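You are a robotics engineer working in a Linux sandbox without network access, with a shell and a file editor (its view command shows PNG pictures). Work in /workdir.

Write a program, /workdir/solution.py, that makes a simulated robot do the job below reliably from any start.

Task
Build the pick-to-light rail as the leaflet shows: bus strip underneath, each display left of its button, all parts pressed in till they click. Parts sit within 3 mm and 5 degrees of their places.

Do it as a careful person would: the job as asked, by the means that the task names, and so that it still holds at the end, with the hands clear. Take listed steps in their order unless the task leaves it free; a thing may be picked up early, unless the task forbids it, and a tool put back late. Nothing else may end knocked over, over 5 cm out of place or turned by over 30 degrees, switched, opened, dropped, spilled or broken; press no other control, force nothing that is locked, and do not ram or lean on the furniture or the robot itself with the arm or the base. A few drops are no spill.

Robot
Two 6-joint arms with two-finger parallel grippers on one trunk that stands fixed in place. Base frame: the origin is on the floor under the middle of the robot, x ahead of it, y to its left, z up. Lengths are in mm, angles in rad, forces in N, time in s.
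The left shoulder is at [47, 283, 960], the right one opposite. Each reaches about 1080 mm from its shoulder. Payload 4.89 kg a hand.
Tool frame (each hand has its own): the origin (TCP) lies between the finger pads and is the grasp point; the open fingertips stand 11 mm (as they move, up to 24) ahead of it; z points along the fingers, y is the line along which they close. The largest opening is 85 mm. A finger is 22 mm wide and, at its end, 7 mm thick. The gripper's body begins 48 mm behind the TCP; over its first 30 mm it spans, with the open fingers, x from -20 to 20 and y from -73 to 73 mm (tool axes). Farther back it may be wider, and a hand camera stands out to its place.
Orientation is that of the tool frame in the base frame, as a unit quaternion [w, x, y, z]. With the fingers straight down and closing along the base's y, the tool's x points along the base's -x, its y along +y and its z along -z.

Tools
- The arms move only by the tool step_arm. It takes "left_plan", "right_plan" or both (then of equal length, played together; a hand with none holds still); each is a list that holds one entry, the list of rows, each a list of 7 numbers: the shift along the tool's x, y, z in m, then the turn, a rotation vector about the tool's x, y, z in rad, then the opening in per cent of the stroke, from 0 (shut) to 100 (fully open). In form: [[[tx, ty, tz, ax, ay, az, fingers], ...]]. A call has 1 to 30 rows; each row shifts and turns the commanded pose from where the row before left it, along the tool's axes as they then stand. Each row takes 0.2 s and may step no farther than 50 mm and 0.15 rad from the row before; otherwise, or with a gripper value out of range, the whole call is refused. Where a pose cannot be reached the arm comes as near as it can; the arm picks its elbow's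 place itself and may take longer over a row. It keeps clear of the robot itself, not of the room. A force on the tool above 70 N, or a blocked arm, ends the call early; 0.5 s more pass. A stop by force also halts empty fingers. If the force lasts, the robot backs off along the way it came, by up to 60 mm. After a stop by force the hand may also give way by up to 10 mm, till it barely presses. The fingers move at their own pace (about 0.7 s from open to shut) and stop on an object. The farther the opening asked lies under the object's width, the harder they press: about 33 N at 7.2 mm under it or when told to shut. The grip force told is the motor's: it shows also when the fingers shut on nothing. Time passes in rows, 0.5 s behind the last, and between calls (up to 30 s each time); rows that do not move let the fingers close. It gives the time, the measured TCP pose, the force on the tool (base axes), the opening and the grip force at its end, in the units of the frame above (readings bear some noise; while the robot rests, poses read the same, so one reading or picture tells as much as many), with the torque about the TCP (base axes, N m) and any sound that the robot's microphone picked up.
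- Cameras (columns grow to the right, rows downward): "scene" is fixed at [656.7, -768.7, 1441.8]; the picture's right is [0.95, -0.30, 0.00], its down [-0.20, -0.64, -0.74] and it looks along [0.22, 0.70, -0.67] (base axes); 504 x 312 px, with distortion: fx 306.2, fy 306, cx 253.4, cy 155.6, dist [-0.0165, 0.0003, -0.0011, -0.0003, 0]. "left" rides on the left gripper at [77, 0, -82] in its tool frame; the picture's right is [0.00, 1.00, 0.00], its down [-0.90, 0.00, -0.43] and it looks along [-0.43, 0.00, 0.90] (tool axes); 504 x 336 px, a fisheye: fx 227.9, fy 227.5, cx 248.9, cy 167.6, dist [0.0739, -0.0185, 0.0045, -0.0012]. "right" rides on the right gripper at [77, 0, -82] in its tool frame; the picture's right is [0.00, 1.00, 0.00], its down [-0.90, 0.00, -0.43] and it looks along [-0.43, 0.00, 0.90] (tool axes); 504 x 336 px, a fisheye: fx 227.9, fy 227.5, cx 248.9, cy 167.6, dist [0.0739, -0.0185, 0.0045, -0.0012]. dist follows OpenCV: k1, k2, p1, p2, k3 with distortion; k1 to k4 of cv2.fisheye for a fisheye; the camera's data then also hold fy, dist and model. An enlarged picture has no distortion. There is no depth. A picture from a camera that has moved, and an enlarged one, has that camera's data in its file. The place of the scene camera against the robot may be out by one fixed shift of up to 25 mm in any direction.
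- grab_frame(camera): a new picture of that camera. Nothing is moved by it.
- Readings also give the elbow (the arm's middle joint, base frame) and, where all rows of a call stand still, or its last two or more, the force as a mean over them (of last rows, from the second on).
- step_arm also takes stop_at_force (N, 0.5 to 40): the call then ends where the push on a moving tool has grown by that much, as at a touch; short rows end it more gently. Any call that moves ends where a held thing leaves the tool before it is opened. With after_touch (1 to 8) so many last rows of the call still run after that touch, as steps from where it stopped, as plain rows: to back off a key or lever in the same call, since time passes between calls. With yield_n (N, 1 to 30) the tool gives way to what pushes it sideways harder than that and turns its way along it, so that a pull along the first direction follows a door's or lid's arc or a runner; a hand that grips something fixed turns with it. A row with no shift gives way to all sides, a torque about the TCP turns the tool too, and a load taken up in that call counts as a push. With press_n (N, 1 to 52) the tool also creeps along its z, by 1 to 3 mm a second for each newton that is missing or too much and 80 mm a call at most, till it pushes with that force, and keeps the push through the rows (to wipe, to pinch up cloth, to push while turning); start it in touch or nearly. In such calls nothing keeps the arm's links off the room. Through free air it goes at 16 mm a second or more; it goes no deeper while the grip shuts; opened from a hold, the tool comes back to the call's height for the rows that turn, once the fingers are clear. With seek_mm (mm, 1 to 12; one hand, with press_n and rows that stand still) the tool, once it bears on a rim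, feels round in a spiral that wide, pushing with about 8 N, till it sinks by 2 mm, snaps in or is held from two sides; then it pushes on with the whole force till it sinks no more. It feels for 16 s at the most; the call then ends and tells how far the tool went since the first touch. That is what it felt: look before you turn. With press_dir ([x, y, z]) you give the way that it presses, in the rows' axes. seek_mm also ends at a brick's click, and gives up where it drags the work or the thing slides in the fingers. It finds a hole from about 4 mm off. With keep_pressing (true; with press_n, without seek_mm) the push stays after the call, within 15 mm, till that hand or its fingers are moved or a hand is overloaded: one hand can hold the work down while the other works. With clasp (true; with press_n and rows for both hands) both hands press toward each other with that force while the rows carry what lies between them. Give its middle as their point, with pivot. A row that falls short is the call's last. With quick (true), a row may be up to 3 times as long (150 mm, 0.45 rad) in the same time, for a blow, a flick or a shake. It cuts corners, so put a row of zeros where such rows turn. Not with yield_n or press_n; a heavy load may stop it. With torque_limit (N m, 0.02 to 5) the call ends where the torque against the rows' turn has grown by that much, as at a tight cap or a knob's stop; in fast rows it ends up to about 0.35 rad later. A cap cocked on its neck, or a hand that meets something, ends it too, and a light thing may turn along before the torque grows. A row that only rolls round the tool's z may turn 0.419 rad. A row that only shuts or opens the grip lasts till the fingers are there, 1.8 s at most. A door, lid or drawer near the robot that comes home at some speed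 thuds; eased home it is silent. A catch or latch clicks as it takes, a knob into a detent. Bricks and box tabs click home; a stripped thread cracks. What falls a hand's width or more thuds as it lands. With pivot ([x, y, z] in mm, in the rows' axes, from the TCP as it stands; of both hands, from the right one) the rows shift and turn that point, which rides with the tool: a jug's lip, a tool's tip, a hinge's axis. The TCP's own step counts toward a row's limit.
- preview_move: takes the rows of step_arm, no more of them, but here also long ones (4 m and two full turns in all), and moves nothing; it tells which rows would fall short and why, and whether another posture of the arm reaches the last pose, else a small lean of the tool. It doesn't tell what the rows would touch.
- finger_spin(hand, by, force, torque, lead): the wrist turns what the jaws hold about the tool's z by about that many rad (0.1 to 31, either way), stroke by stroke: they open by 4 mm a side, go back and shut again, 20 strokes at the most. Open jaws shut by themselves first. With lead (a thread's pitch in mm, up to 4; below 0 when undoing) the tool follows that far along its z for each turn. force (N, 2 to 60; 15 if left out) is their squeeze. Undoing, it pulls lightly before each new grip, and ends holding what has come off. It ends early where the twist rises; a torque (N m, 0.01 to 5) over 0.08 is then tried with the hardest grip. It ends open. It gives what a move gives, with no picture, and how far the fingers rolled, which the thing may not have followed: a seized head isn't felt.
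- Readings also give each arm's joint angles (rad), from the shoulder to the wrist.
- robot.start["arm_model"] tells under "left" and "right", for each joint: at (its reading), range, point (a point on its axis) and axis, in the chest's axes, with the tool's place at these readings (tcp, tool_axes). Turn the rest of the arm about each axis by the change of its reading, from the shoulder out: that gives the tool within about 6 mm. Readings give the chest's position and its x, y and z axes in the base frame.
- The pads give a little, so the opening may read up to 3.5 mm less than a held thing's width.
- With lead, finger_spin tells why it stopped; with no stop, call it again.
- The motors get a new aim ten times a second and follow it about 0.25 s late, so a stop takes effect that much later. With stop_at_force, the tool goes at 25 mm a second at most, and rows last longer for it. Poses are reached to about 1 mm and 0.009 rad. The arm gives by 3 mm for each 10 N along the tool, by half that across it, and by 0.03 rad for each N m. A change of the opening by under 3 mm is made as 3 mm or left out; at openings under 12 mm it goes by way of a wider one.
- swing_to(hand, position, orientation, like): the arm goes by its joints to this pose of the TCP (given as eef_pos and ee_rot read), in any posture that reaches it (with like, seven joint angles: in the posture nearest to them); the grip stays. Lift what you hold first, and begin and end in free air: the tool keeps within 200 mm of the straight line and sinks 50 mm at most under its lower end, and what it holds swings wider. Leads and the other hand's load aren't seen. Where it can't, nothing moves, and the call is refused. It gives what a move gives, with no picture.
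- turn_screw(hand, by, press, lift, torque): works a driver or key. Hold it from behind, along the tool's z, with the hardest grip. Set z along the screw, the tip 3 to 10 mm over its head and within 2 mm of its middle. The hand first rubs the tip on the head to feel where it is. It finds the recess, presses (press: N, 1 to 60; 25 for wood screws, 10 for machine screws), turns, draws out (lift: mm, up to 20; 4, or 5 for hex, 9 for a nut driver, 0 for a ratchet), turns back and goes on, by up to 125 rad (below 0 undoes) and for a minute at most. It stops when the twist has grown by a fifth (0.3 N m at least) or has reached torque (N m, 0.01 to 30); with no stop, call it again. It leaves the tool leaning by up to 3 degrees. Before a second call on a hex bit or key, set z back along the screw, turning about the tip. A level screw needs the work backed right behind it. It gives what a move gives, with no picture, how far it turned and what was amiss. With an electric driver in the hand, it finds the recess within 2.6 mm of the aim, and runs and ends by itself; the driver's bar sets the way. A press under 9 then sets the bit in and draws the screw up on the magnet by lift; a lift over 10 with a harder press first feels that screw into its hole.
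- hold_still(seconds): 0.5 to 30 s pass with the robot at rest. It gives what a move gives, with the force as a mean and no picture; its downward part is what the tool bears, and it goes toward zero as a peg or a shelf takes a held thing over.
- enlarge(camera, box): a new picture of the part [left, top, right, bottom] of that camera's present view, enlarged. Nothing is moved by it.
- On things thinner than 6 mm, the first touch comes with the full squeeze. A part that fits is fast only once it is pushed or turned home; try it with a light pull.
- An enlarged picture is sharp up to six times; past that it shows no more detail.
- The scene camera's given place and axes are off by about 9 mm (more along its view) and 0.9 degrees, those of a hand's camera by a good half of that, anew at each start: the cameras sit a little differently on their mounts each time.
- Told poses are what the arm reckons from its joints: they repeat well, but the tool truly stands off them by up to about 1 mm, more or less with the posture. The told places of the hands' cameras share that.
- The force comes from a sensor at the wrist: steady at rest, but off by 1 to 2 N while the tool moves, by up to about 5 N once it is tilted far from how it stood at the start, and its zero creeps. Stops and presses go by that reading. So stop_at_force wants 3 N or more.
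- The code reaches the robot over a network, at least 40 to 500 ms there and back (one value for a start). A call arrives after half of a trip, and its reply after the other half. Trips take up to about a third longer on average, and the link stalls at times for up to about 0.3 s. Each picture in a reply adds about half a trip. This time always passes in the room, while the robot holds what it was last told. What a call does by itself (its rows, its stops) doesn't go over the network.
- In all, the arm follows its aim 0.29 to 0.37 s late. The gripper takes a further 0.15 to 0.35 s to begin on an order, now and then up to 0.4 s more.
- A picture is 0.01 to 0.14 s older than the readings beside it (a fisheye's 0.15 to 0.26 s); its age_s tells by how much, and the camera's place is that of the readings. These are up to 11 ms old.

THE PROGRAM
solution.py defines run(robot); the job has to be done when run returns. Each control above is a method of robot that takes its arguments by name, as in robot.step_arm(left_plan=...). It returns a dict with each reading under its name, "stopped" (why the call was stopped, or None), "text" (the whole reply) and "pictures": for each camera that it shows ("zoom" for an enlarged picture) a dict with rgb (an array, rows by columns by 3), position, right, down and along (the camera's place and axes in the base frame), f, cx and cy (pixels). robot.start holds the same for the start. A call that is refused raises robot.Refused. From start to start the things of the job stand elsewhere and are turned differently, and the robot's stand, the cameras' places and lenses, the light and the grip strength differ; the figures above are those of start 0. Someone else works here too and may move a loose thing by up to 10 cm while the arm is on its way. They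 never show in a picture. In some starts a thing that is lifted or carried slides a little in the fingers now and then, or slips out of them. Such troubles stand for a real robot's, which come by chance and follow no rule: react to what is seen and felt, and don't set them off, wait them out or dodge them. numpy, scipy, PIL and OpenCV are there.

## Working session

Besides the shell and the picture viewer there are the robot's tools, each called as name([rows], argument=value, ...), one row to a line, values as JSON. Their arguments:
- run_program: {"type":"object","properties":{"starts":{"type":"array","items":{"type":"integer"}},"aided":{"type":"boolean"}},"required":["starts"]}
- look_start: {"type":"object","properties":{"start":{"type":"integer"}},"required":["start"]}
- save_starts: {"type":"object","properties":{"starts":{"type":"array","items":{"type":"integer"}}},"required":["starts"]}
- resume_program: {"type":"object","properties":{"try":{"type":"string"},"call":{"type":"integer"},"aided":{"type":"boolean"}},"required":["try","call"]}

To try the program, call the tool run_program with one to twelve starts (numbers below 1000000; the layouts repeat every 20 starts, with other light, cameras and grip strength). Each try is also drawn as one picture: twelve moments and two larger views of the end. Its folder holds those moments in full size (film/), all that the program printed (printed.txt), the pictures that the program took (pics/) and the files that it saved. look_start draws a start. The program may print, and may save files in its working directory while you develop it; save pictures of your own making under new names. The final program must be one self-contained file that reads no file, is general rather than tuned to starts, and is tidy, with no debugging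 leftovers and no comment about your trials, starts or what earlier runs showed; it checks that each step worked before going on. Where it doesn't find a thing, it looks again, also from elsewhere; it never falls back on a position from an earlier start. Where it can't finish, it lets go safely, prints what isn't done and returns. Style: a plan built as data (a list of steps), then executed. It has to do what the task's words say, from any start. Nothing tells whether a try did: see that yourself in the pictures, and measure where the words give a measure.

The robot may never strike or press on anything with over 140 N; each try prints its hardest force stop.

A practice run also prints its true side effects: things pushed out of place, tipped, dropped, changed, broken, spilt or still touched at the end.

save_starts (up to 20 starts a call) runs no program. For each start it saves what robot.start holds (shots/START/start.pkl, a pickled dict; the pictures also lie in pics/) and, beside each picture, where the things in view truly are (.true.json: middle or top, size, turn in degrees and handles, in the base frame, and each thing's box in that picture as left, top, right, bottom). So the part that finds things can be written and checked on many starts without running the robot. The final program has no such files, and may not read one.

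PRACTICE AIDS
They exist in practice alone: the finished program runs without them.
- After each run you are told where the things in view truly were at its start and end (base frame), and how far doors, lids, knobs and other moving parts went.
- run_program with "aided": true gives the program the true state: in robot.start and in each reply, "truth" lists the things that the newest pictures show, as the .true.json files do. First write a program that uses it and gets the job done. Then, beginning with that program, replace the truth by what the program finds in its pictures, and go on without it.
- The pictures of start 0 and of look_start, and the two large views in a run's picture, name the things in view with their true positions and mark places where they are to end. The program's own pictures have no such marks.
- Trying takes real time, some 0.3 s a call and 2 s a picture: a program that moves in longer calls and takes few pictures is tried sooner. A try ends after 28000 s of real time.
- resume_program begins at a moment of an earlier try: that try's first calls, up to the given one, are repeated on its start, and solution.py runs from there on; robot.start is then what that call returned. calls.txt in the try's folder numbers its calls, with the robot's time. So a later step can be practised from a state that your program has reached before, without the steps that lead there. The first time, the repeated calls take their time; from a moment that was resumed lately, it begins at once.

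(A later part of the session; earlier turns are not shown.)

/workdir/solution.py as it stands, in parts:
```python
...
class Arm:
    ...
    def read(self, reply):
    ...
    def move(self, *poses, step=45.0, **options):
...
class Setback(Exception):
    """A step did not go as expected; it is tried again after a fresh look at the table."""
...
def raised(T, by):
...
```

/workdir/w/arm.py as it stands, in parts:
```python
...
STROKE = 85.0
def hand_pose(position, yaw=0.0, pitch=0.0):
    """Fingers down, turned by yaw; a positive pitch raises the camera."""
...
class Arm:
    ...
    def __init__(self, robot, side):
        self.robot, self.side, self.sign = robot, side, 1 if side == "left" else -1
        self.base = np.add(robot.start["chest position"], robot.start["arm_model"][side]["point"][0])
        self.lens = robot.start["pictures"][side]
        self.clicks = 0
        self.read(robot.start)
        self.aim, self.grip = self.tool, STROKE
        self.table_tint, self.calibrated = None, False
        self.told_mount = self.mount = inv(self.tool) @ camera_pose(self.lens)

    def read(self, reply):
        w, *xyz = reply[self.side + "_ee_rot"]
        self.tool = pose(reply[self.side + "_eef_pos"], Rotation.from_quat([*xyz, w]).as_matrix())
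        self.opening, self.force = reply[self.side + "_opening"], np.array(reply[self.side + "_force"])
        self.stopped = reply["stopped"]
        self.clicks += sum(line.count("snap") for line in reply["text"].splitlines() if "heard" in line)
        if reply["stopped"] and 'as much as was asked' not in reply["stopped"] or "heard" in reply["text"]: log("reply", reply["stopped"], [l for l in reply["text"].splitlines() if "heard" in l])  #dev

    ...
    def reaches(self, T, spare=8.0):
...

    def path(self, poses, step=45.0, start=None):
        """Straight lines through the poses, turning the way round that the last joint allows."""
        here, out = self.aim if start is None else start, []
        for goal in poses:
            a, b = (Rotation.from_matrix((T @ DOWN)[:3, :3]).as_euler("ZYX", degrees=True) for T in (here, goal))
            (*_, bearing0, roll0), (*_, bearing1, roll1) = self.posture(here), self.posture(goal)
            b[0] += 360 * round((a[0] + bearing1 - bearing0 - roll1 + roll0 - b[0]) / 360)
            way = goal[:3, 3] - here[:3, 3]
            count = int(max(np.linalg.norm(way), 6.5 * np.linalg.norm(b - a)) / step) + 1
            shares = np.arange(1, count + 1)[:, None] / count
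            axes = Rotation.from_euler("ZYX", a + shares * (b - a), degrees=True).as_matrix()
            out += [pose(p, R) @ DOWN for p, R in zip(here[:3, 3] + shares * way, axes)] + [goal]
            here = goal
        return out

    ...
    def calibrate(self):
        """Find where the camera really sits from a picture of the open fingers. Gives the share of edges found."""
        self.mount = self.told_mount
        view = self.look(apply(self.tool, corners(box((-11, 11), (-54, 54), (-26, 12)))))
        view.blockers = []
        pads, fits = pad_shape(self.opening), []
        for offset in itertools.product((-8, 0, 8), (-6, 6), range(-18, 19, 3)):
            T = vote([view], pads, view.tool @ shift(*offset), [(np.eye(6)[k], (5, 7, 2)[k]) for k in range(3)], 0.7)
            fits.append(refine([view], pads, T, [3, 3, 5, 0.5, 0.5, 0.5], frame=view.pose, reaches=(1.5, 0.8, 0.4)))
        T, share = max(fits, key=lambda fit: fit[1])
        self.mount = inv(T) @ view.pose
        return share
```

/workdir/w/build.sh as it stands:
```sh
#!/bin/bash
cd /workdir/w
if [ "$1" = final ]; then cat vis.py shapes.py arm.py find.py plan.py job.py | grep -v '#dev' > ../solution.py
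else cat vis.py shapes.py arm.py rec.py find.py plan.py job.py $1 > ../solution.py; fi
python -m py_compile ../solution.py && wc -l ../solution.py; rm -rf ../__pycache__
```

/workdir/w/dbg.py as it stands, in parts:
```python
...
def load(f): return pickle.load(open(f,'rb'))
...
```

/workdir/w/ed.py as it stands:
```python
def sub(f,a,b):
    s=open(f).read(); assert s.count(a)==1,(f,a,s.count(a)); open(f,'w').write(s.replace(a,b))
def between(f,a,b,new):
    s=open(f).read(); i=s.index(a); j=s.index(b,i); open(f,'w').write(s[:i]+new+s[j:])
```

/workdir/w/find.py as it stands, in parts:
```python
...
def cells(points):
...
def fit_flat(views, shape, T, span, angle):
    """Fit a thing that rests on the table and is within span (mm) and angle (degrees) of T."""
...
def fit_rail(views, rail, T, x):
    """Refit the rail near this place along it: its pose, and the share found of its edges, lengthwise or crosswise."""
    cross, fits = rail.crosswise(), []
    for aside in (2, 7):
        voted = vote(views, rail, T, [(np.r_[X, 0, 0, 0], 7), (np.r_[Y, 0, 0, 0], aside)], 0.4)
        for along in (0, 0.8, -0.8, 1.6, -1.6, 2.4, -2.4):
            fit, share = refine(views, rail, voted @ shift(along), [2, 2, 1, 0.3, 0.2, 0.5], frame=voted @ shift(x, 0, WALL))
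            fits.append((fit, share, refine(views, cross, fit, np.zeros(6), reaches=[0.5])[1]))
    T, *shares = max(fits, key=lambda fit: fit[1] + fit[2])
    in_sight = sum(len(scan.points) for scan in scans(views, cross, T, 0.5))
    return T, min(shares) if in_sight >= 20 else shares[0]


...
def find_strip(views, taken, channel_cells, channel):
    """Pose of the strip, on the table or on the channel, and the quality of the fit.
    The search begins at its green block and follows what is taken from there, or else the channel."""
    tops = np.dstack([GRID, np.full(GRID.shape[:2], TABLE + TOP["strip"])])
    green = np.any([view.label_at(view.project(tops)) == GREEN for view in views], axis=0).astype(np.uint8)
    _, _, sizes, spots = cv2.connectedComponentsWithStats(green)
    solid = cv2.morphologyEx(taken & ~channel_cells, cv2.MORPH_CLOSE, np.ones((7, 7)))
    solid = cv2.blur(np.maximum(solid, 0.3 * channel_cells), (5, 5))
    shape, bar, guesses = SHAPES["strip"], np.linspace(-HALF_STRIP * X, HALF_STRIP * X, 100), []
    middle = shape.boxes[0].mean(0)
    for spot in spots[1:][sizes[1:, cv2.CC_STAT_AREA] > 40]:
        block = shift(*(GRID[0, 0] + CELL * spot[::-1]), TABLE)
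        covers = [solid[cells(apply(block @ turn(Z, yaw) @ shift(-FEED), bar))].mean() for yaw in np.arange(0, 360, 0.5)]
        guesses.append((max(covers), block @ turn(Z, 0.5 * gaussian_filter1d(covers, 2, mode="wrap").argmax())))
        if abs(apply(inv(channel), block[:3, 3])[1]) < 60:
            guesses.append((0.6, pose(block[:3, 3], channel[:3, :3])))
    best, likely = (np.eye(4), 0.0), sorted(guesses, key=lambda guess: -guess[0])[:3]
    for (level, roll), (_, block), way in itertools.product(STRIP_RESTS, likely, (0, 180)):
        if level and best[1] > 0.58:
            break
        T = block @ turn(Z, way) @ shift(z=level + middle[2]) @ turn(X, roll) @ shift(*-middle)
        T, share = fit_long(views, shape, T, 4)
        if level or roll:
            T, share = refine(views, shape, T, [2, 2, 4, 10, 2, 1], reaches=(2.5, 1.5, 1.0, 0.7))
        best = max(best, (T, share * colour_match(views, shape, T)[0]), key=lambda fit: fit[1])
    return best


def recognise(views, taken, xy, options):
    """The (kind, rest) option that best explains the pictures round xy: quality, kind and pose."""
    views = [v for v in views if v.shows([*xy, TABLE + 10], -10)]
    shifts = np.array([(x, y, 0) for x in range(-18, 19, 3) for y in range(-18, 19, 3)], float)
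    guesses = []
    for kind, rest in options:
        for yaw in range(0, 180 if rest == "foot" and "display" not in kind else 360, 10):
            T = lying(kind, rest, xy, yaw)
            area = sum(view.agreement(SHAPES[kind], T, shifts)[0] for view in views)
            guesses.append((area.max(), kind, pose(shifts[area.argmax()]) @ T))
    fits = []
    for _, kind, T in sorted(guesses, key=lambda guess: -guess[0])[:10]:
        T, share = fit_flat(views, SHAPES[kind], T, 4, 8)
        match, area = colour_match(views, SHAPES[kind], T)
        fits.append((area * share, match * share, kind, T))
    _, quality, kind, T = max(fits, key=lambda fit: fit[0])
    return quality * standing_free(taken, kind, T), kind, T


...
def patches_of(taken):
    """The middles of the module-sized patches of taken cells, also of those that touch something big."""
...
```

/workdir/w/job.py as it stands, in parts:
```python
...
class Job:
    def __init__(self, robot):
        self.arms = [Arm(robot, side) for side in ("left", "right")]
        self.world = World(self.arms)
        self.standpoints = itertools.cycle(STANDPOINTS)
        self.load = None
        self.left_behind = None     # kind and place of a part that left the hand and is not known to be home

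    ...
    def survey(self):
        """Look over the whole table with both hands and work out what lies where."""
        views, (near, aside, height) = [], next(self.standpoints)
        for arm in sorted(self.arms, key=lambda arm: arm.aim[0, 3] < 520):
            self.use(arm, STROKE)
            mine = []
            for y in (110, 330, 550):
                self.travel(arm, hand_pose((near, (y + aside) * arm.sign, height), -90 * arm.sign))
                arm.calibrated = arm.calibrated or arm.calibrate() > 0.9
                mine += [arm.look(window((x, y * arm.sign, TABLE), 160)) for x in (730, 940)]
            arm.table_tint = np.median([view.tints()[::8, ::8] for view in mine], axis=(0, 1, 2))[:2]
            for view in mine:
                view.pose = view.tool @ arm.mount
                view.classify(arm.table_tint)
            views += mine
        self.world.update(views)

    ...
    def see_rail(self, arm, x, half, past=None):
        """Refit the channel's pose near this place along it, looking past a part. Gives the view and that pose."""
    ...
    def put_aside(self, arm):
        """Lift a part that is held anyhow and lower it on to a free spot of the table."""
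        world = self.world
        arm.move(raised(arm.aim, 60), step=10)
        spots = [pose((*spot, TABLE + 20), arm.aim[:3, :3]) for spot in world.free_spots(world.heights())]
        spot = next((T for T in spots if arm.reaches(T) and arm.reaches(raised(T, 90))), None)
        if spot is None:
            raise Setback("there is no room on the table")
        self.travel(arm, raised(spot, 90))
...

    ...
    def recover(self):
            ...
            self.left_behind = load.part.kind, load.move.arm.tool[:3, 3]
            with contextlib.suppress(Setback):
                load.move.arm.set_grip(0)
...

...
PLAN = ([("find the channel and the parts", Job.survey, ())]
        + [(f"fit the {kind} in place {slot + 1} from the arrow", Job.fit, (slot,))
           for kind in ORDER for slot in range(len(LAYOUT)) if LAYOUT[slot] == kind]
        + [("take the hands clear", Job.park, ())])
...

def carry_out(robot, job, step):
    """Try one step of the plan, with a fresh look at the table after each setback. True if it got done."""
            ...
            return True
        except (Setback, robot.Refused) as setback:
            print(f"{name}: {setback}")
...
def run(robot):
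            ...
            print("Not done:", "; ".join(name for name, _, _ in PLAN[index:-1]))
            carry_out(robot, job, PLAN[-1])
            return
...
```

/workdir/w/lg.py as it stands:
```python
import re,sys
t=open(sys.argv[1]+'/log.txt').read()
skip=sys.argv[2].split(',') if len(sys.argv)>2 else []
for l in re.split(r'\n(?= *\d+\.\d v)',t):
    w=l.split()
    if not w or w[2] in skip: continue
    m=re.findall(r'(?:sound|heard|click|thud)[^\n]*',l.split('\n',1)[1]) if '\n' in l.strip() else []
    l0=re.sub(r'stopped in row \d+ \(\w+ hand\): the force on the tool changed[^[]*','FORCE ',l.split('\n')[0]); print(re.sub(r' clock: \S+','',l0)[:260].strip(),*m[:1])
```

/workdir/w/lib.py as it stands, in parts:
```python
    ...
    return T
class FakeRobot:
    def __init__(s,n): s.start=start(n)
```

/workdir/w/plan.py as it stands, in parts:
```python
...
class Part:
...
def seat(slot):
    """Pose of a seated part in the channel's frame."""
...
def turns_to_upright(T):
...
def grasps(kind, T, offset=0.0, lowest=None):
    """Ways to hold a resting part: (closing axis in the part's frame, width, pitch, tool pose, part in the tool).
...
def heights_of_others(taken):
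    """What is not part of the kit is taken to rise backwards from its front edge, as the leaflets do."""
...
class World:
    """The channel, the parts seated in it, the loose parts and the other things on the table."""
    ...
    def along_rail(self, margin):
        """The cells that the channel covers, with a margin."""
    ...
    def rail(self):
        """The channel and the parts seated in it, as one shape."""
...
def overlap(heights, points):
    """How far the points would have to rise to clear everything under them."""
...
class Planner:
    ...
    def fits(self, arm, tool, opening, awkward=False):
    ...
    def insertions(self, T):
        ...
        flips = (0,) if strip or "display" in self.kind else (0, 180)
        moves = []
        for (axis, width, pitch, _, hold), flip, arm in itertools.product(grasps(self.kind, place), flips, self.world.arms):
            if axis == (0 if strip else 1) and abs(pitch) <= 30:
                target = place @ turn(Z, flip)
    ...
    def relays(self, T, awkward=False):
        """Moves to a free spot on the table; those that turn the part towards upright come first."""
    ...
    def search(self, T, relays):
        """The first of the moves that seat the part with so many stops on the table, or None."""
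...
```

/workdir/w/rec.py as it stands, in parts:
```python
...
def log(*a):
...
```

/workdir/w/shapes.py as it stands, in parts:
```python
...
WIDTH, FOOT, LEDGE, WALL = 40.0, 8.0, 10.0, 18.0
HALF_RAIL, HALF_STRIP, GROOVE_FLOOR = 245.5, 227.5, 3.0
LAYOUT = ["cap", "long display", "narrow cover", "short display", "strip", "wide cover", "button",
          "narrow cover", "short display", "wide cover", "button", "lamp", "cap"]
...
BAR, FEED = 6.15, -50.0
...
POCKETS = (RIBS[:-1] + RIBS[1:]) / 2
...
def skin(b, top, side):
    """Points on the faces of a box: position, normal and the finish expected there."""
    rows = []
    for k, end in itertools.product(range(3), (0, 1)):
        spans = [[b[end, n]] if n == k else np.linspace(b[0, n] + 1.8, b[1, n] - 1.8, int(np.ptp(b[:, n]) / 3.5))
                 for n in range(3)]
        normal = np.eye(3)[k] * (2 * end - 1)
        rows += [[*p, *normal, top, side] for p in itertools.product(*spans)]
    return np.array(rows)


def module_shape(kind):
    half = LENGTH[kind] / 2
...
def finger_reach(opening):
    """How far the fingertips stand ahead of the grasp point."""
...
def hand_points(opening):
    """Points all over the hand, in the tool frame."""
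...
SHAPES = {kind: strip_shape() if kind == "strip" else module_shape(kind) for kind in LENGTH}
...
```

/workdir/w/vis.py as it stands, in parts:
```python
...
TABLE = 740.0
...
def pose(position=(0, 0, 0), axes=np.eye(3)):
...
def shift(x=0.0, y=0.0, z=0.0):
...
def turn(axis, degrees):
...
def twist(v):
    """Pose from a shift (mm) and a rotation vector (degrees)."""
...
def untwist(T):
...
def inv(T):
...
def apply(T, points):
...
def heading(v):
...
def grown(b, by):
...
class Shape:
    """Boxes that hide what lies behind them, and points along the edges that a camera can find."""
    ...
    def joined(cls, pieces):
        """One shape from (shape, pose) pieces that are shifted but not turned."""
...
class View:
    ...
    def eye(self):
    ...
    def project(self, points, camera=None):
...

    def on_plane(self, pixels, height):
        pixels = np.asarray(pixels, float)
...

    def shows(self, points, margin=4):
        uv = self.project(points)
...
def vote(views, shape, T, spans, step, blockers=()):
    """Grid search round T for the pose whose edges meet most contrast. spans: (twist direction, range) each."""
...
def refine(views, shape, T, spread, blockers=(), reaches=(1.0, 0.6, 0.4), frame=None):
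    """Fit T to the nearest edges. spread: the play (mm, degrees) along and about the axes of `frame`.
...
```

```bash
cd /workdir; python w/lg.py runs/022_start11 travel,pressing,channel | awk '/INJECT drop wide cover 9/{n=24} n-->0' | cut -c1-170; echo; python w/lg.py runs/022_start7 travel,pressing,channel,rail | awk '/INJECT drop cap/{n=70} n-->0' | grep -v "comb.* 0.00 \[" | cut -c1-150 | head -30; python w/lg.py runs/022_start11 | grep "INJECT view" | tail -1;  python w/lg.py runs/022_start7 | grep -A1 "INJECT drop cap" | tail -1
```

```text
966.6 v129 INJECT drop wide cover 9 [-14.75 11.17]
971.7 v130 INJECT view
971.7 v130 SETBACK fit the wide cover in place 10 from the arrow injected drop
998.0 v142 found narrow cover 0.78 <981.5 54.2 740.0|78.8 -0.0 -0.0> 1.00
998.0 v142 found narrow cover 0.71 <923.5 -144.9 740.0|97.5 -0.0 0.0> 1.00
998.0 v142 found wide cover 0.36 <1167.7 62.1 740.0|98.9 0.0 -0.0> 0.78
998.0 v142 found wide cover 0.17 <1096.0 426.1 740.0|10.4 0.0 -0.0> 0.39
998.0 v142 found wide cover 0.15 <1095.5 -51.5 740.0|68.2 -0.0 0.0> 0.41
1019.2 v143 rail 0.80 [0.16 -0.39 -0.04 -0.31 0.01 -0.02]
1025.8 v143 push touch 22.32 True
1029.4 v144 rail 0.69 [-0.01 0.28 0.11 -0.28 -0.00 0.06]
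1029.4 v144 seat wide cover 0.53 [0.26 -0.08 -1.11 0.48 0.26 0.08]
1035.8 v145 rail 0.78 [-0.03 -0.16 0.27 -0.08 0.10 -0.03]
1043.6 v145 comb [108.00 0.00 39.00] <821.3 -87.1 803.1|-91.0 0.0 0.0> 6.62 5.60 [0.50 4.50 11.80]
1045.1 v145 reply stopped in row 5 (right hand): the held thing left the tool; the commanded pose is now the measured one []
1052.6 v145 put aside <706.0 -50.5 763.8|-91.1 -0.0 -0.2> 0.00 FORCE
1084.2 v157 found narrow cover 0.78 <981.6 54.1 740.0|78.5 -0.0 -0.0> 1.00
1084.2 v157 found narrow cover 0.51 <924.0 -145.0 740.0|98.3 0.0 -0.0> 1.00
1084.2 v157 found wide cover 0.21 <1092.8 428.7 740.0|11.4 -0.0 0.0> 0.48
1084.2 v157 found wide cover 0.39 <1168.4 58.5 740.0|108.2 -0.0 0.0> 0.77
1084.2 v157 found narrow cover 0.48 <836.0 -107.1 740.0|96.6 -0.0 0.0> 0.99
1084.2 v157 found wide cover 0.28 <1091.6 -45.1 740.0|100.2 -0.0 0.0> 0.58
1084.2 v157 SETBACK fit the wide cover in place 10 from the arrow no wide cover was found
1122.8 v169 found narrow cover 0.64 <981.8 54.3 740.0|78.9 0.0 -0.0> 0.96

654.1 v109 INJECT drop cap 0 [-1.44 1.39]
658.6 v110 INJECT view
658.6 v110 SETBACK fit the cap in place 1 from the arrow injected drop
686.8 v122 found wide cover 0.69 <630.8 -158.9 740.0|51.1 -0.0 0.0> 1.00
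686.8 v122 found wide cover 0.60 <896.1 447.7 740.0|-2.4 0.0 0.0> 1.00
686.8 v122 found cap 0.55 <718.4 2.3 747.5|115.7 -90.0 0.0> 1.00
686.8 v122 found narrow cover 0.64 <952.5 28.5 740.0|173.6 -0.0 -0.0> 1.00
686.8 v122 found narrow cover 0.89 <967.3 108.2 740.0|77.9 0.0 -0.0> 1.00
712.8 v123 push touch 7.76 True
716.2 v124 seat cap 0.54 [0.04 -0.07 5.32 0.11 0.09 -0.48]
752.8 v127 reply stopped in row 4 (left hand): the held thing left the tool; the commanded pose is now the measured one []
1172.5 v166 SETBACK fit the cap in place 1 from the arrow a part that left the hand was not found again
1194.6 v178 found wide cover 0.65 <896.1 448.0 740.0|175.4 -0.0 -0.0> 1.00
1194.6 v178 found wide cover 0.79 <630.6 -158.9 740.0|51.0 -0.0 0.0> 1.00
1194.6 v178 found cap 0.73 <718.4 2.3 747.5|115.8 -90.0 0.0> 1.00
1194.6 v178 found narrow cover 0.67 <953.0 28.6 740.0|172.5 -0.0 0.0> 1.00
1194.6 v178 found narrow cover 0.89 <967.8 108.3 740.0|79.8 -0.0 -0.0> 0.98
1219.4 v179 push touch 2.21 True
1221.8 v179 reply None ['heard: snap']
1223.4 v179 pushed 1 1.11
1226.9 v179 move cap 12 right False 54 <729.6 -20.8 766.0|115.8 -38.0 0.0> <656.0 -80.0 740.0|115.8 -0.0 0.0>
1234.5 v180 pick cap right 0.87 0.82 [-0.10 0.46 -0.49 -0.20 0.07 0.01]
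1240.5 v180 gripped 0.20 [0.60 0.90 0.60] [-0.37 -0.00 -0.29 0.06 0.05 -0.21]
1244.8 v181 in hand cap 0.76 [-2.97 -0.08 2.46 0.08 0.65 -0.06]
1249.4 v181 set down True [0.09 -0.20 -3.80 -0.06 0.26 0.00]
1252.5 v181 move cap 12 right True 54 <658.0 -84.1 772.6|-64.2 0.0 0.0> <841.7 30.1 750.0|97.1 0.0 0.0>
1260.5 v182 pick cap right 0.84 0.89 [-0.10 -0.35 -0.28 -0.02 -0.04 -0.16]
1266.3 v182 gripped 0.20 [0.40 -0.40 0.60] [0.39 0.40 -0.81 -0.05 -0.14 0.17]
971.7 v130 INJECT view
658.6 v110 INJECT view
```

```bash
cd /workdir/w; python - <<'E'
from ed import *
sub('job.py','''        arm.move(raised(arm.aim, 60), step=10)
        spots =''','''        if not arm.move(raised(arm.aim, 60), step=10) or arm.opening < 3:
            raise Setback("the stray part slipped out of the fingers")
        spots =''')
s=open('vis.py').read(); i=s.index('    def on_plane'); j=s.index('    def shows'); onp=s[i:j]; open('vis.py','w').write(s[:i]+s[j:])
open('lib.py','a').write('\n'+'\n'.join(l[4:] for l in onp.splitlines())+'\nView.on_plane=on_plane\n')
E
./build.sh final; python -m pyflakes ../solution.py; awk 'length>120{print FILENAME":"FNR": "length}' <(grep -v '#dev' vis.py) | wc -l; for f in vis shapes arm find plan job; do awk -v f=$f 'length>120 && !/#dev/{print f":"FNR": "$0}' $f.py; done; python - <<'E'
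import re,ast
s=open('/workdir/solution.py').read(); t=ast.parse(s)
names=[n.name for n in ast.walk(t) if isinstance(n,(ast.FunctionDef,ast.ClassDef))]+[x.id for n in t.body if isinstance(n,ast.Assign) for tg in n.targets for x in ast.walk(tg) if isinstance(x,ast.Name)]
print([n for n in set(names) if len(re.findall(r'\b'+n+r'\b',s))<2])
for f in ast.walk(t):
    if isinstance(f,ast.FunctionDef):
        loads={x.id for x in ast.walk(f) if isinstance(x,ast.Name) and isinstance(x.ctx,ast.Load)}
        st={x.id for x in ast.walk(f) if isinstance(x,ast.Name) and isinstance(x.ctx,ast.Store)}|{a.arg for a in f.args.args}
        u=st-loads-{'_','self','cls'}
        if u: print(f.name,u)
E
```

```text
1390 ../solution.py
3
vis:72:     points = np.array(list(itertools.product(*[np.linspace(low, high, int((high - low) / spacing) + 2) for low, high in b.T])))
vis:110:         self.points, self.tangents, self.n1, self.n2, self.radius, self.dark = np.split(np.array(rows), [3, 6, 9, 12, 13], axis=1)
vis:264:         side = ((view.project(apply(T, self.points + darker[inside])) - self.pixels) * self.normals).sum(1, keepdims=True)
arm:44:         return np.hypot(wrist[0] * c + wrist[1] * s, wrist[2]), wrist[2] + self.base[2], np.degrees(bearing), np.degrees(roll)
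find:63:             fit, share = refine(views, rail, voted @ shift(along), [2, 2, 1, 0.3, 0.2, 0.5], frame=voted @ shift(x, 0, WALL))
find:88:         core, hem = (cv2.boxFilter(turned, cv2.CV_32F, k, normalize=False) for k in ((long, wide), (long + 16, wide + 12)))
find:99:     T = vote(views, shape, T, [(np.r_[X, 0, 0, 0], 10), (np.r_[np.cross(up, X), 0, 0, 0], 7), (np.r_[0, 0, 0, up], angle)], 1.0)
find:122:         covers = [solid[cells(apply(block @ turn(Z, yaw) @ shift(-FEED), bar))].mean() for yaw in np.arange(0, 360, 0.5)]
find:193:     while (xy := next((p for p in patches_of(rest) if all(np.linalg.norm(p - q) > 14 for q in tried)), None)) is not None:
plan:58:             tool = hand_pose(apply(T, middle) + offset * along, heading(along), pitch) @ shift(z=6 - finger_reach(width - 2))
plan:71:     """Holds for a part that is hard to get at, the firmest first: by an end or the rim, then askew so that the pads turn it."""
plan:112:         self.others = np.minimum(heights_of_others(taken), np.where(self.along_rail(55), TABLE + 45, np.inf), dtype=np.float32)
plan:125:         return [*(part.kind for part in self.loose), *(LAYOUT[slot] for slot in self.seated)].count(kind) < LAYOUT.count(kind)
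plan:137:         gaps = {p: min(np.linalg.norm(p.pose[:3, 3] - q) for q in near) for p in self.loose if p not in parts and not p.moved}
plan:146:         return Shape.joined([(SHAPES["channel"], np.eye(4))] + [(SHAPES[LAYOUT[slot]], seat(slot)) for slot in self.seated])
plan:150:         blocks = [(part.pose, grown(b, 2)) for part in self.loose if part is not without for b in SHAPES[part.kind].boxes]
plan:153:             blocks += [(self.channel @ seat(slot), grown(b, (0, -2, 0))) for slot in self.seated for b in SHAPES[LAYOUT[slot]].boxes]
plan:211:         for (axis, width, pitch, _, hold), flip, arm in itertools.product(grasps(self.kind, place), flips, self.world.arms):
plan:236:         for tipping, spot in itertools.product((True, False) if turns_to_upright(T) and not awkward else (False,), self.spots):
plan:237:             for (arm, width, opening, tool, hold, pitch), yaw in itertools.product(holds, (0, 45, -45, 90, -90, 135, -135, 180)):
plan:245:                 if self.fits(arm, target @ inv(hold), int(width + 8)) and overlap(self.heights, apply(raised(target, 1), body)) < 0:
plan:254:             return next((move for move in itertools.islice(self.relays(T), 30) if self.search(move.target, relays - 1)), None)
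job:76:             if arm.reaches(tool) and arm.reaches(raised(tool, 60)) and overlap(heights, apply(raised(tool, 28), hand_points(0))) < 0:
job:197:             _, channel = self.see_rail(arm, POCKETS[slot], 130 if kind == "strip" else 75, Part(kind, arm.tool @ load.pose))
job:226:         touched = not arm.move(raised(end, 14), step=5, stop_at_force=5) or not arm.move(raised(end, -3), step=2.5, stop_at_force=5)
['run']
python3.13: No module named pyflakes
```

```bash
cd /workdir/w; cp vis.py shapes.py arm.py find.py plan.py job.py old/; python - <<'E'
from ed import *
# vis
sub('vis.py','''    points = np.array(list(itertools.product(*[np.linspace(low, high, int((high - low) / spacing) + 2) for low, high in b.T])))
''','''    spans = [np.linspace(low, high, int((high - low) / spacing) + 2) for low, high in b.T]
    points = np.array(list(itertools.product(*spans)))
''')
sub('vis.py','''        self.points, self.tangents, self.n1, self.n2, self.radius, self.dark = np.split(np.array(rows), [3, 6, 9, 12, 13], axis=1)
''','''        columns = np.split(np.array(rows), [3, 6, 9, 12, 13], axis=1)
        self.points, self.tangents, self.n1, self.n2, self.radius, self.dark = columns
''')
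sub('vis.py','''        side = ((view.project(apply(T, self.points + darker[inside])) - self.pixels) * self.normals).sum(1, keepdims=True)
''','''        dark_side = view.project(apply(T, self.points + darker[inside])) - self.pixels
        side = (dark_side * self.normals).sum(1, keepdims=True)
''')
# arm
sub('arm.py','''        return np.hypot(wrist[0] * c + wrist[1] * s, wrist[2]), wrist[2] + self.base[2], np.degrees(bearing), np.degrees(roll)
''','''        stretch = np.hypot(wrist[0] * c + wrist[1] * s, wrist[2])
        return stretch, wrist[2] + self.base[2], np.degrees(bearing), np.degrees(roll)
''')
sub('arm.py','''            rows = []
            for T in path[first:first + 30]:
                step = untwist(inv(self.aim) @ T)
                rows.append([*(step[:3] / 1000).tolist(), *np.radians(step[3:]).tolist(), 100 * self.grip / STROKE])
                self.aim = T
            self.read(self.robot.step_arm(**{self.side + "_plan": [rows]}, **options))
            miss = untwist(inv(self.aim) @ self.tool)
            lost = self.stopped or "press_n" in options or np.abs(miss).max() > 3
            self.aim = self.tool if lost else self.aim @ twist(0.4 * miss)
''','''            poses = [self.aim, *path[first:first + 30]]
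            steps = [untwist(inv(a) @ b) for a, b in zip(poses, poses[1:])]
            rows = [np.r_[step[:3] / 1000, np.radians(step[3:]), 100 * self.grip / STROKE].tolist() for step in steps]
            self.read(self.robot.step_arm(**{self.side + "_plan": [rows]}, **options))
            miss = untwist(inv(poses[-1]) @ self.tool)
            lost = self.stopped or "press_n" in options or np.abs(miss).max() > 3
            self.aim = self.tool if lost else poses[-1] @ twist(0.4 * miss)
''')
sub('arm.py','self.table_tint, self.calibrated = None, False','self.table_tint, self.calibration = None, 0.0')
sub('arm.py','''from a picture of the open fingers. Gives the share of edges found."""
        self.mount = self.told_mount
        view =''','''from a picture of the open fingers; the best fit so far is kept."""
        view =''')
sub('arm.py','''        view.blockers = []
        pads, fits''','''        view.pose, view.blockers = view.tool @ self.told_mount, []
        pads, fits''')
sub('arm.py','''        self.mount = inv(T) @ view.pose
        return share
''','''        log("calibrate", self.side, share, untwist(inv(self.told_mount) @ inv(T) @ view.pose))  #dev
        if share > self.calibration:
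            self.mount, self.calibration = inv(T) @ view.pose, share
''')
sub('arm.py','def path(self, poses, step=45.0, start=None):','def path(self, poses, step=45.0):')
sub('arm.py','here, out = self.aim if start is None else start, []','here, out = self.aim, []')
sub('arm.py','''        self.opening, self.force = reply[self.side + "_opening"], np.array(reply[self.side + "_force"])
        self.stopped = reply["stopped"]
''','''        self.opening, self.stopped = reply[self.side + "_opening"], reply["stopped"]
        self.force = np.array(reply[self.side + "_force"])  #dev
''')
sub('job.py','''                arm.calibrated = arm.calibrated or arm.calibrate() > 0.9
''','''                if arm.calibration < 0.9:
                    arm.calibrate()
''')
# find
sub('find.py','''        for along in (0, 0.8, -0.8, 1.6, -1.6, 2.4, -2.4):
            fit, share = refine(views, rail, voted @ shift(along), [2, 2, 1, 0.3, 0.2, 0.5], frame=voted @ shift(x, 0, WALL))
''','''        here = voted @ shift(x, 0, WALL)
        for along in (0, 0.8, -0.8, 1.6, -1.6, 2.4, -2.4):
            fit, share = refine(views, rail, voted @ shift(along), [2, 2, 1, 0.3, 0.2, 0.5], frame=here)
''')
sub('find.py','''        core, hem = (cv2.boxFilter(turned, cv2.CV_32F, k, normalize=False) for k in ((long, wide), (long + 16, wide + 12)))
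''','''        core = cv2.boxFilter(turned, cv2.CV_32F, (long, wide), normalize=False)
        hem = cv2.boxFilter(turned, cv2.CV_32F, (long + 16, wide + 12), normalize=False)
''')
sub('find.py','''    T = vote(views, shape, T, [(np.r_[X, 0, 0, 0], 10), (np.r_[np.cross(up, X), 0, 0, 0], 7), (np.r_[0, 0, 0, up], angle)], 1.0)
    return fit_flat(views, shape, T, 2, 0.3)
''','''    spans = [(np.r_[X, 0, 0, 0], 10), (np.r_[np.cross(up, X), 0, 0, 0], 7), (np.r_[0, 0, 0, up], angle)]
    return fit_flat(views, shape, vote(views, shape, T, spans, 1.0), 2, 0.3)
''')
sub('find.py','''        covers = [solid[cells(apply(block @ turn(Z, yaw) @ shift(-FEED), bar))].mean() for yaw in np.arange(0, 360, 0.5)]
''','''        covers = [solid[cells(apply(block @ turn(Z, yaw), bar))].mean() for yaw in np.arange(0, 360, 0.5)]
''')
sub('find.py','np.linspace(-HALF_STRIP * X, HALF_STRIP * X, 100), []','np.linspace(-HALF_STRIP * X, HALF_STRIP * X, 100) - FEED * X, []')
sub('find.py','''    while (xy := next((p for p in patches_of(rest) if all(np.linalg.norm(p - q) > 14 for q in tried)), None)) is not None:
''','''
    def untried(xy):
        return all(np.linalg.norm(xy - other) > 14 for other in tried)

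    while (xy := next(filter(untried, patches_of(rest)), None)) is not None:
''')
sub('find.py','views = [v for v in views if v.shows([*xy, TABLE + 10], -10)]','views = [view for view in views if view.shows([*xy, TABLE + 10], -10)] or views')
# plan
sub('plan.py','''            tool = hand_pose(apply(T, middle) + offset * along, heading(along), pitch) @ shift(z=6 - finger_reach(width - 2))
            heel = apply(tool, [(x, 0, finger_reach(width - 2) - 3) for x in (-8, 8)])[:, 2].min() - 3
''','''            tip = finger_reach(width - 2)
            tool = hand_pose(apply(T, middle) + offset * along, heading(along), pitch) @ shift(z=6 - tip)
            heel = apply(tool, [(x, 0, tip - 3) for x in (-8, 8)])[:, 2].min() - 3
''')
sub('plan.py','''"""Holds for a part that is hard to get at, the firmest first: by an end or the rim, then askew so that the pads turn it."""''','''"""Holds for a part that is hard to get at, the firmest first: by an end or the rim, then askew."""''')
sub('plan.py','''        self.others = np.minimum(heights_of_others(taken), np.where(self.along_rail(55), TABLE + 45, np.inf), dtype=np.float32)
''','''        limit = np.where(self.along_rail(55), TABLE + 45, np.inf)
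        self.others = np.minimum(heights_of_others(taken), limit, dtype=np.float32)
''')
sub('plan.py','''        return [*(part.kind for part in self.loose), *(LAYOUT[slot] for slot in self.seated)].count(kind) < LAYOUT.count(kind)
''','''        known = [part.kind for part in self.loose] + [LAYOUT[slot] for slot in self.seated]
        return known.count(kind) < LAYOUT.count(kind)
''')
sub('plan.py','''        gaps = {p: min(np.linalg.norm(p.pose[:3, 3] - q) for q in near) for p in self.loose if p not in parts and not p.moved}
''','''        gaps = {other: min(np.linalg.norm(other.pose[:3, 3] - point) for point in near)
                for other in self.loose if other not in parts and not other.moved}
''')
sub('plan.py','''        return Shape.joined([(SHAPES["channel"], np.eye(4))] + [(SHAPES[LAYOUT[slot]], seat(slot)) for slot in self.seated])
''','''        parts = [(SHAPES[LAYOUT[slot]], seat(slot)) for slot in self.seated]
        return Shape.joined([(SHAPES["channel"], np.eye(4)), *parts])
''')
sub('plan.py','''        blocks = [(part.pose, grown(b, 2)) for part in self.loose if part is not without for b in SHAPES[part.kind].boxes]
''','''        blocks = [(part.pose, grown(b, 2))
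                  for part in self.loose if part is not without for b in SHAPES[part.kind].boxes]
''')
sub('plan.py','''            blocks += [(self.channel @ seat(slot), grown(b, (0, -2, 0))) for slot in self.seated for b in SHAPES[LAYOUT[slot]].boxes]
''','''            blocks += [(self.channel @ seat(slot), grown(b, (0, -2, 0)))
                       for slot in self.seated for b in SHAPES[LAYOUT[slot]].boxes]
''')
sub('plan.py','''        moves = []
        for (axis, width, pitch, _, hold), flip, arm in itertools.product(grasps(self.kind, place), flips, self.world.arms):
''','''        options, moves = itertools.product(grasps(self.kind, place), flips, self.world.arms), []
        for (axis, width, pitch, _, hold), flip, arm in options:
''')
sub('plan.py','''        for tipping, spot in itertools.product((True, False) if turns_to_upright(T) and not awkward else (False,), self.spots):
            for (arm, width, opening, tool, hold, pitch), yaw in itertools.product(holds, (0, 45, -45, 90, -90, 135, -135, 180)):
''','''        tippings = (True, False) if turns_to_upright(T) and not awkward else (False,)
        for tipping, spot in itertools.product(tippings, self.spots):
            for (arm, width, opening, tool, hold, pitch), yaw in itertools.product(holds, YAWS):
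''')
sub('plan.py','''59, 66)
''','''59, 66)
YAWS = (0, 45, -45, 90, -90, 135, -135, 180)
''')
sub('plan.py','''                if self.fits(arm, target @ inv(hold), int(width + 8)) and overlap(self.heights, apply(raised(target, 1), body)) < 0:
''','''                if (self.fits(arm, target @ inv(hold), int(width + 8))
                        and overlap(self.heights, apply(raised(target, 1), body)) < 0):
''')
sub('plan.py','''            return next((move for move in itertools.islice(self.relays(T), 30) if self.search(move.target, relays - 1)), None)
''','''            moves = itertools.islice(self.relays(T), 30)
            return next((move for move in moves if self.search(move.target, relays - 1)), None)
        return None
''')
# job
sub('job.py','''            if arm.reaches(tool) and arm.reaches(raised(tool, 60)) and overlap(heights, apply(raised(tool, 28), hand_points(0))) < 0:
''','''            if (arm.reaches(tool) and arm.reaches(raised(tool, 60))
                    and overlap(heights, apply(raised(tool, 28), hand_points(0))) < 0):
''')
sub('job.py','''            _, channel = self.see_rail(arm, POCKETS[slot], 130 if kind == "strip" else 75, Part(kind, arm.tool @ load.pose))
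''','''            held = Part(kind, arm.tool @ load.pose)
            _, channel = self.see_rail(arm, POCKETS[slot], 130 if kind == "strip" else 75, past=held)
''')
sub('job.py','''        touched = not arm.move(raised(end, 14), step=5, stop_at_force=5) or not arm.move(raised(end, -3), step=2.5, stop_at_force=5)
''','''        touched = not (arm.move(raised(end, 14), step=5, stop_at_force=5)
                       and arm.move(raised(end, -3), step=2.5, stop_at_force=5))
''')
sub('job.py','''        self.world = World(self.arms)
''','''        self.world = World(self.arms)
        self.setbacks = Setback, robot.Refused, ValueError
''')
sub('job.py','with contextlib.suppress(Setback):','with contextlib.suppress(*self.setbacks):')
sub('job.py','except (Setback, robot.Refused) as setback:','except job.setbacks as setback:')
sub('job.py','def carry_out(robot, job, step):','def carry_out(job, step):')
sub('job.py','carry_out(robot, job, step):','carry_out(job, step):')
sub('job.py','carry_out(robot, job, PLAN[-1])','carry_out(job, PLAN[-1])')
s=open('vis.py').read()
open('vis.py','w').write('''"""Builds the pick-to-light rail.

The hand cameras map the table and fit shapes of the kit to the edges that they see. Each part is picked,
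regripped on the table if it lies the wrong way, measured in the hand and pressed into its pocket till it clicks.
Lengths are in mm and angles in degrees; poses are 4 x 4 matrices in the base frame.
"""
'''+s)
E
grep -n "start=" *.py | grep -v "^old" | head; ./build.sh; for f in vis shapes arm find plan job; do awk -v f=$f 'length>120 && !/#dev/{print f":"FNR": "$0}' $f.py; done; python tplan.py 5 2>&1 | tail -3
```

```text
lib.py:17:    def __init__(s,n): s.start=start(n)
tmp2.py:11:arm=move.arm; start=move.grasp; goal=raised(move.target@inv(move.hold),28); arm.aim=start
vis.py:326:def solve(errors, spread, start=None):
1490 ../solution.py
    job=Job(FakeRobot(s)); w=job.world
  File "<string>", line 29, in __init__
AttributeError: 'FakeRobot' object has no attribute 'Refused'
```

```bash
cd /workdir/w; sed -i 's/^class FakeRobot:/class FakeRobot:\n    Refused=KeyError/' lib.py; python tplan.py 5 2>&1 | tail -3 | cut -c1-250; cat > chk.py <<'E'
"""check end state from the run's reply text pasted/stored in folder"""
import sys,glob,os
for r in sorted(glob.glob('/workdir/runs/'+sys.argv[1]+'*'))[:1]: print(os.listdir(r)[:400:25], [f for f in os.listdir(r) if not f[0] in 'okv'])
E
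python chk.py 022
```

```text
5 strip:L0 long :R10 short:L0 short:R0 lamp:L30 butto:R0 butto:L20 cap:L0>R-38>L-0 cap:R45>R0 wide :R0 wide :L10 narro:L52>L0 narro:R-10 5.3
['v040.pkl', 'v094.pkl', 'v083.pkl', 'o054.jpg', 'v205.pkl', 'v082.pkl', 'k093pick.pkl', 'o058.jpg', 'v039.pkl', 'v065.pkl', 'o093.jpg', 'o129.jpg', 'k039rail.pkl', 'v060.pkl'] ['log.txt', 'film', 'calls.txt', 'solution.py', 'printed.txt', 'pics', 'film.png']
```

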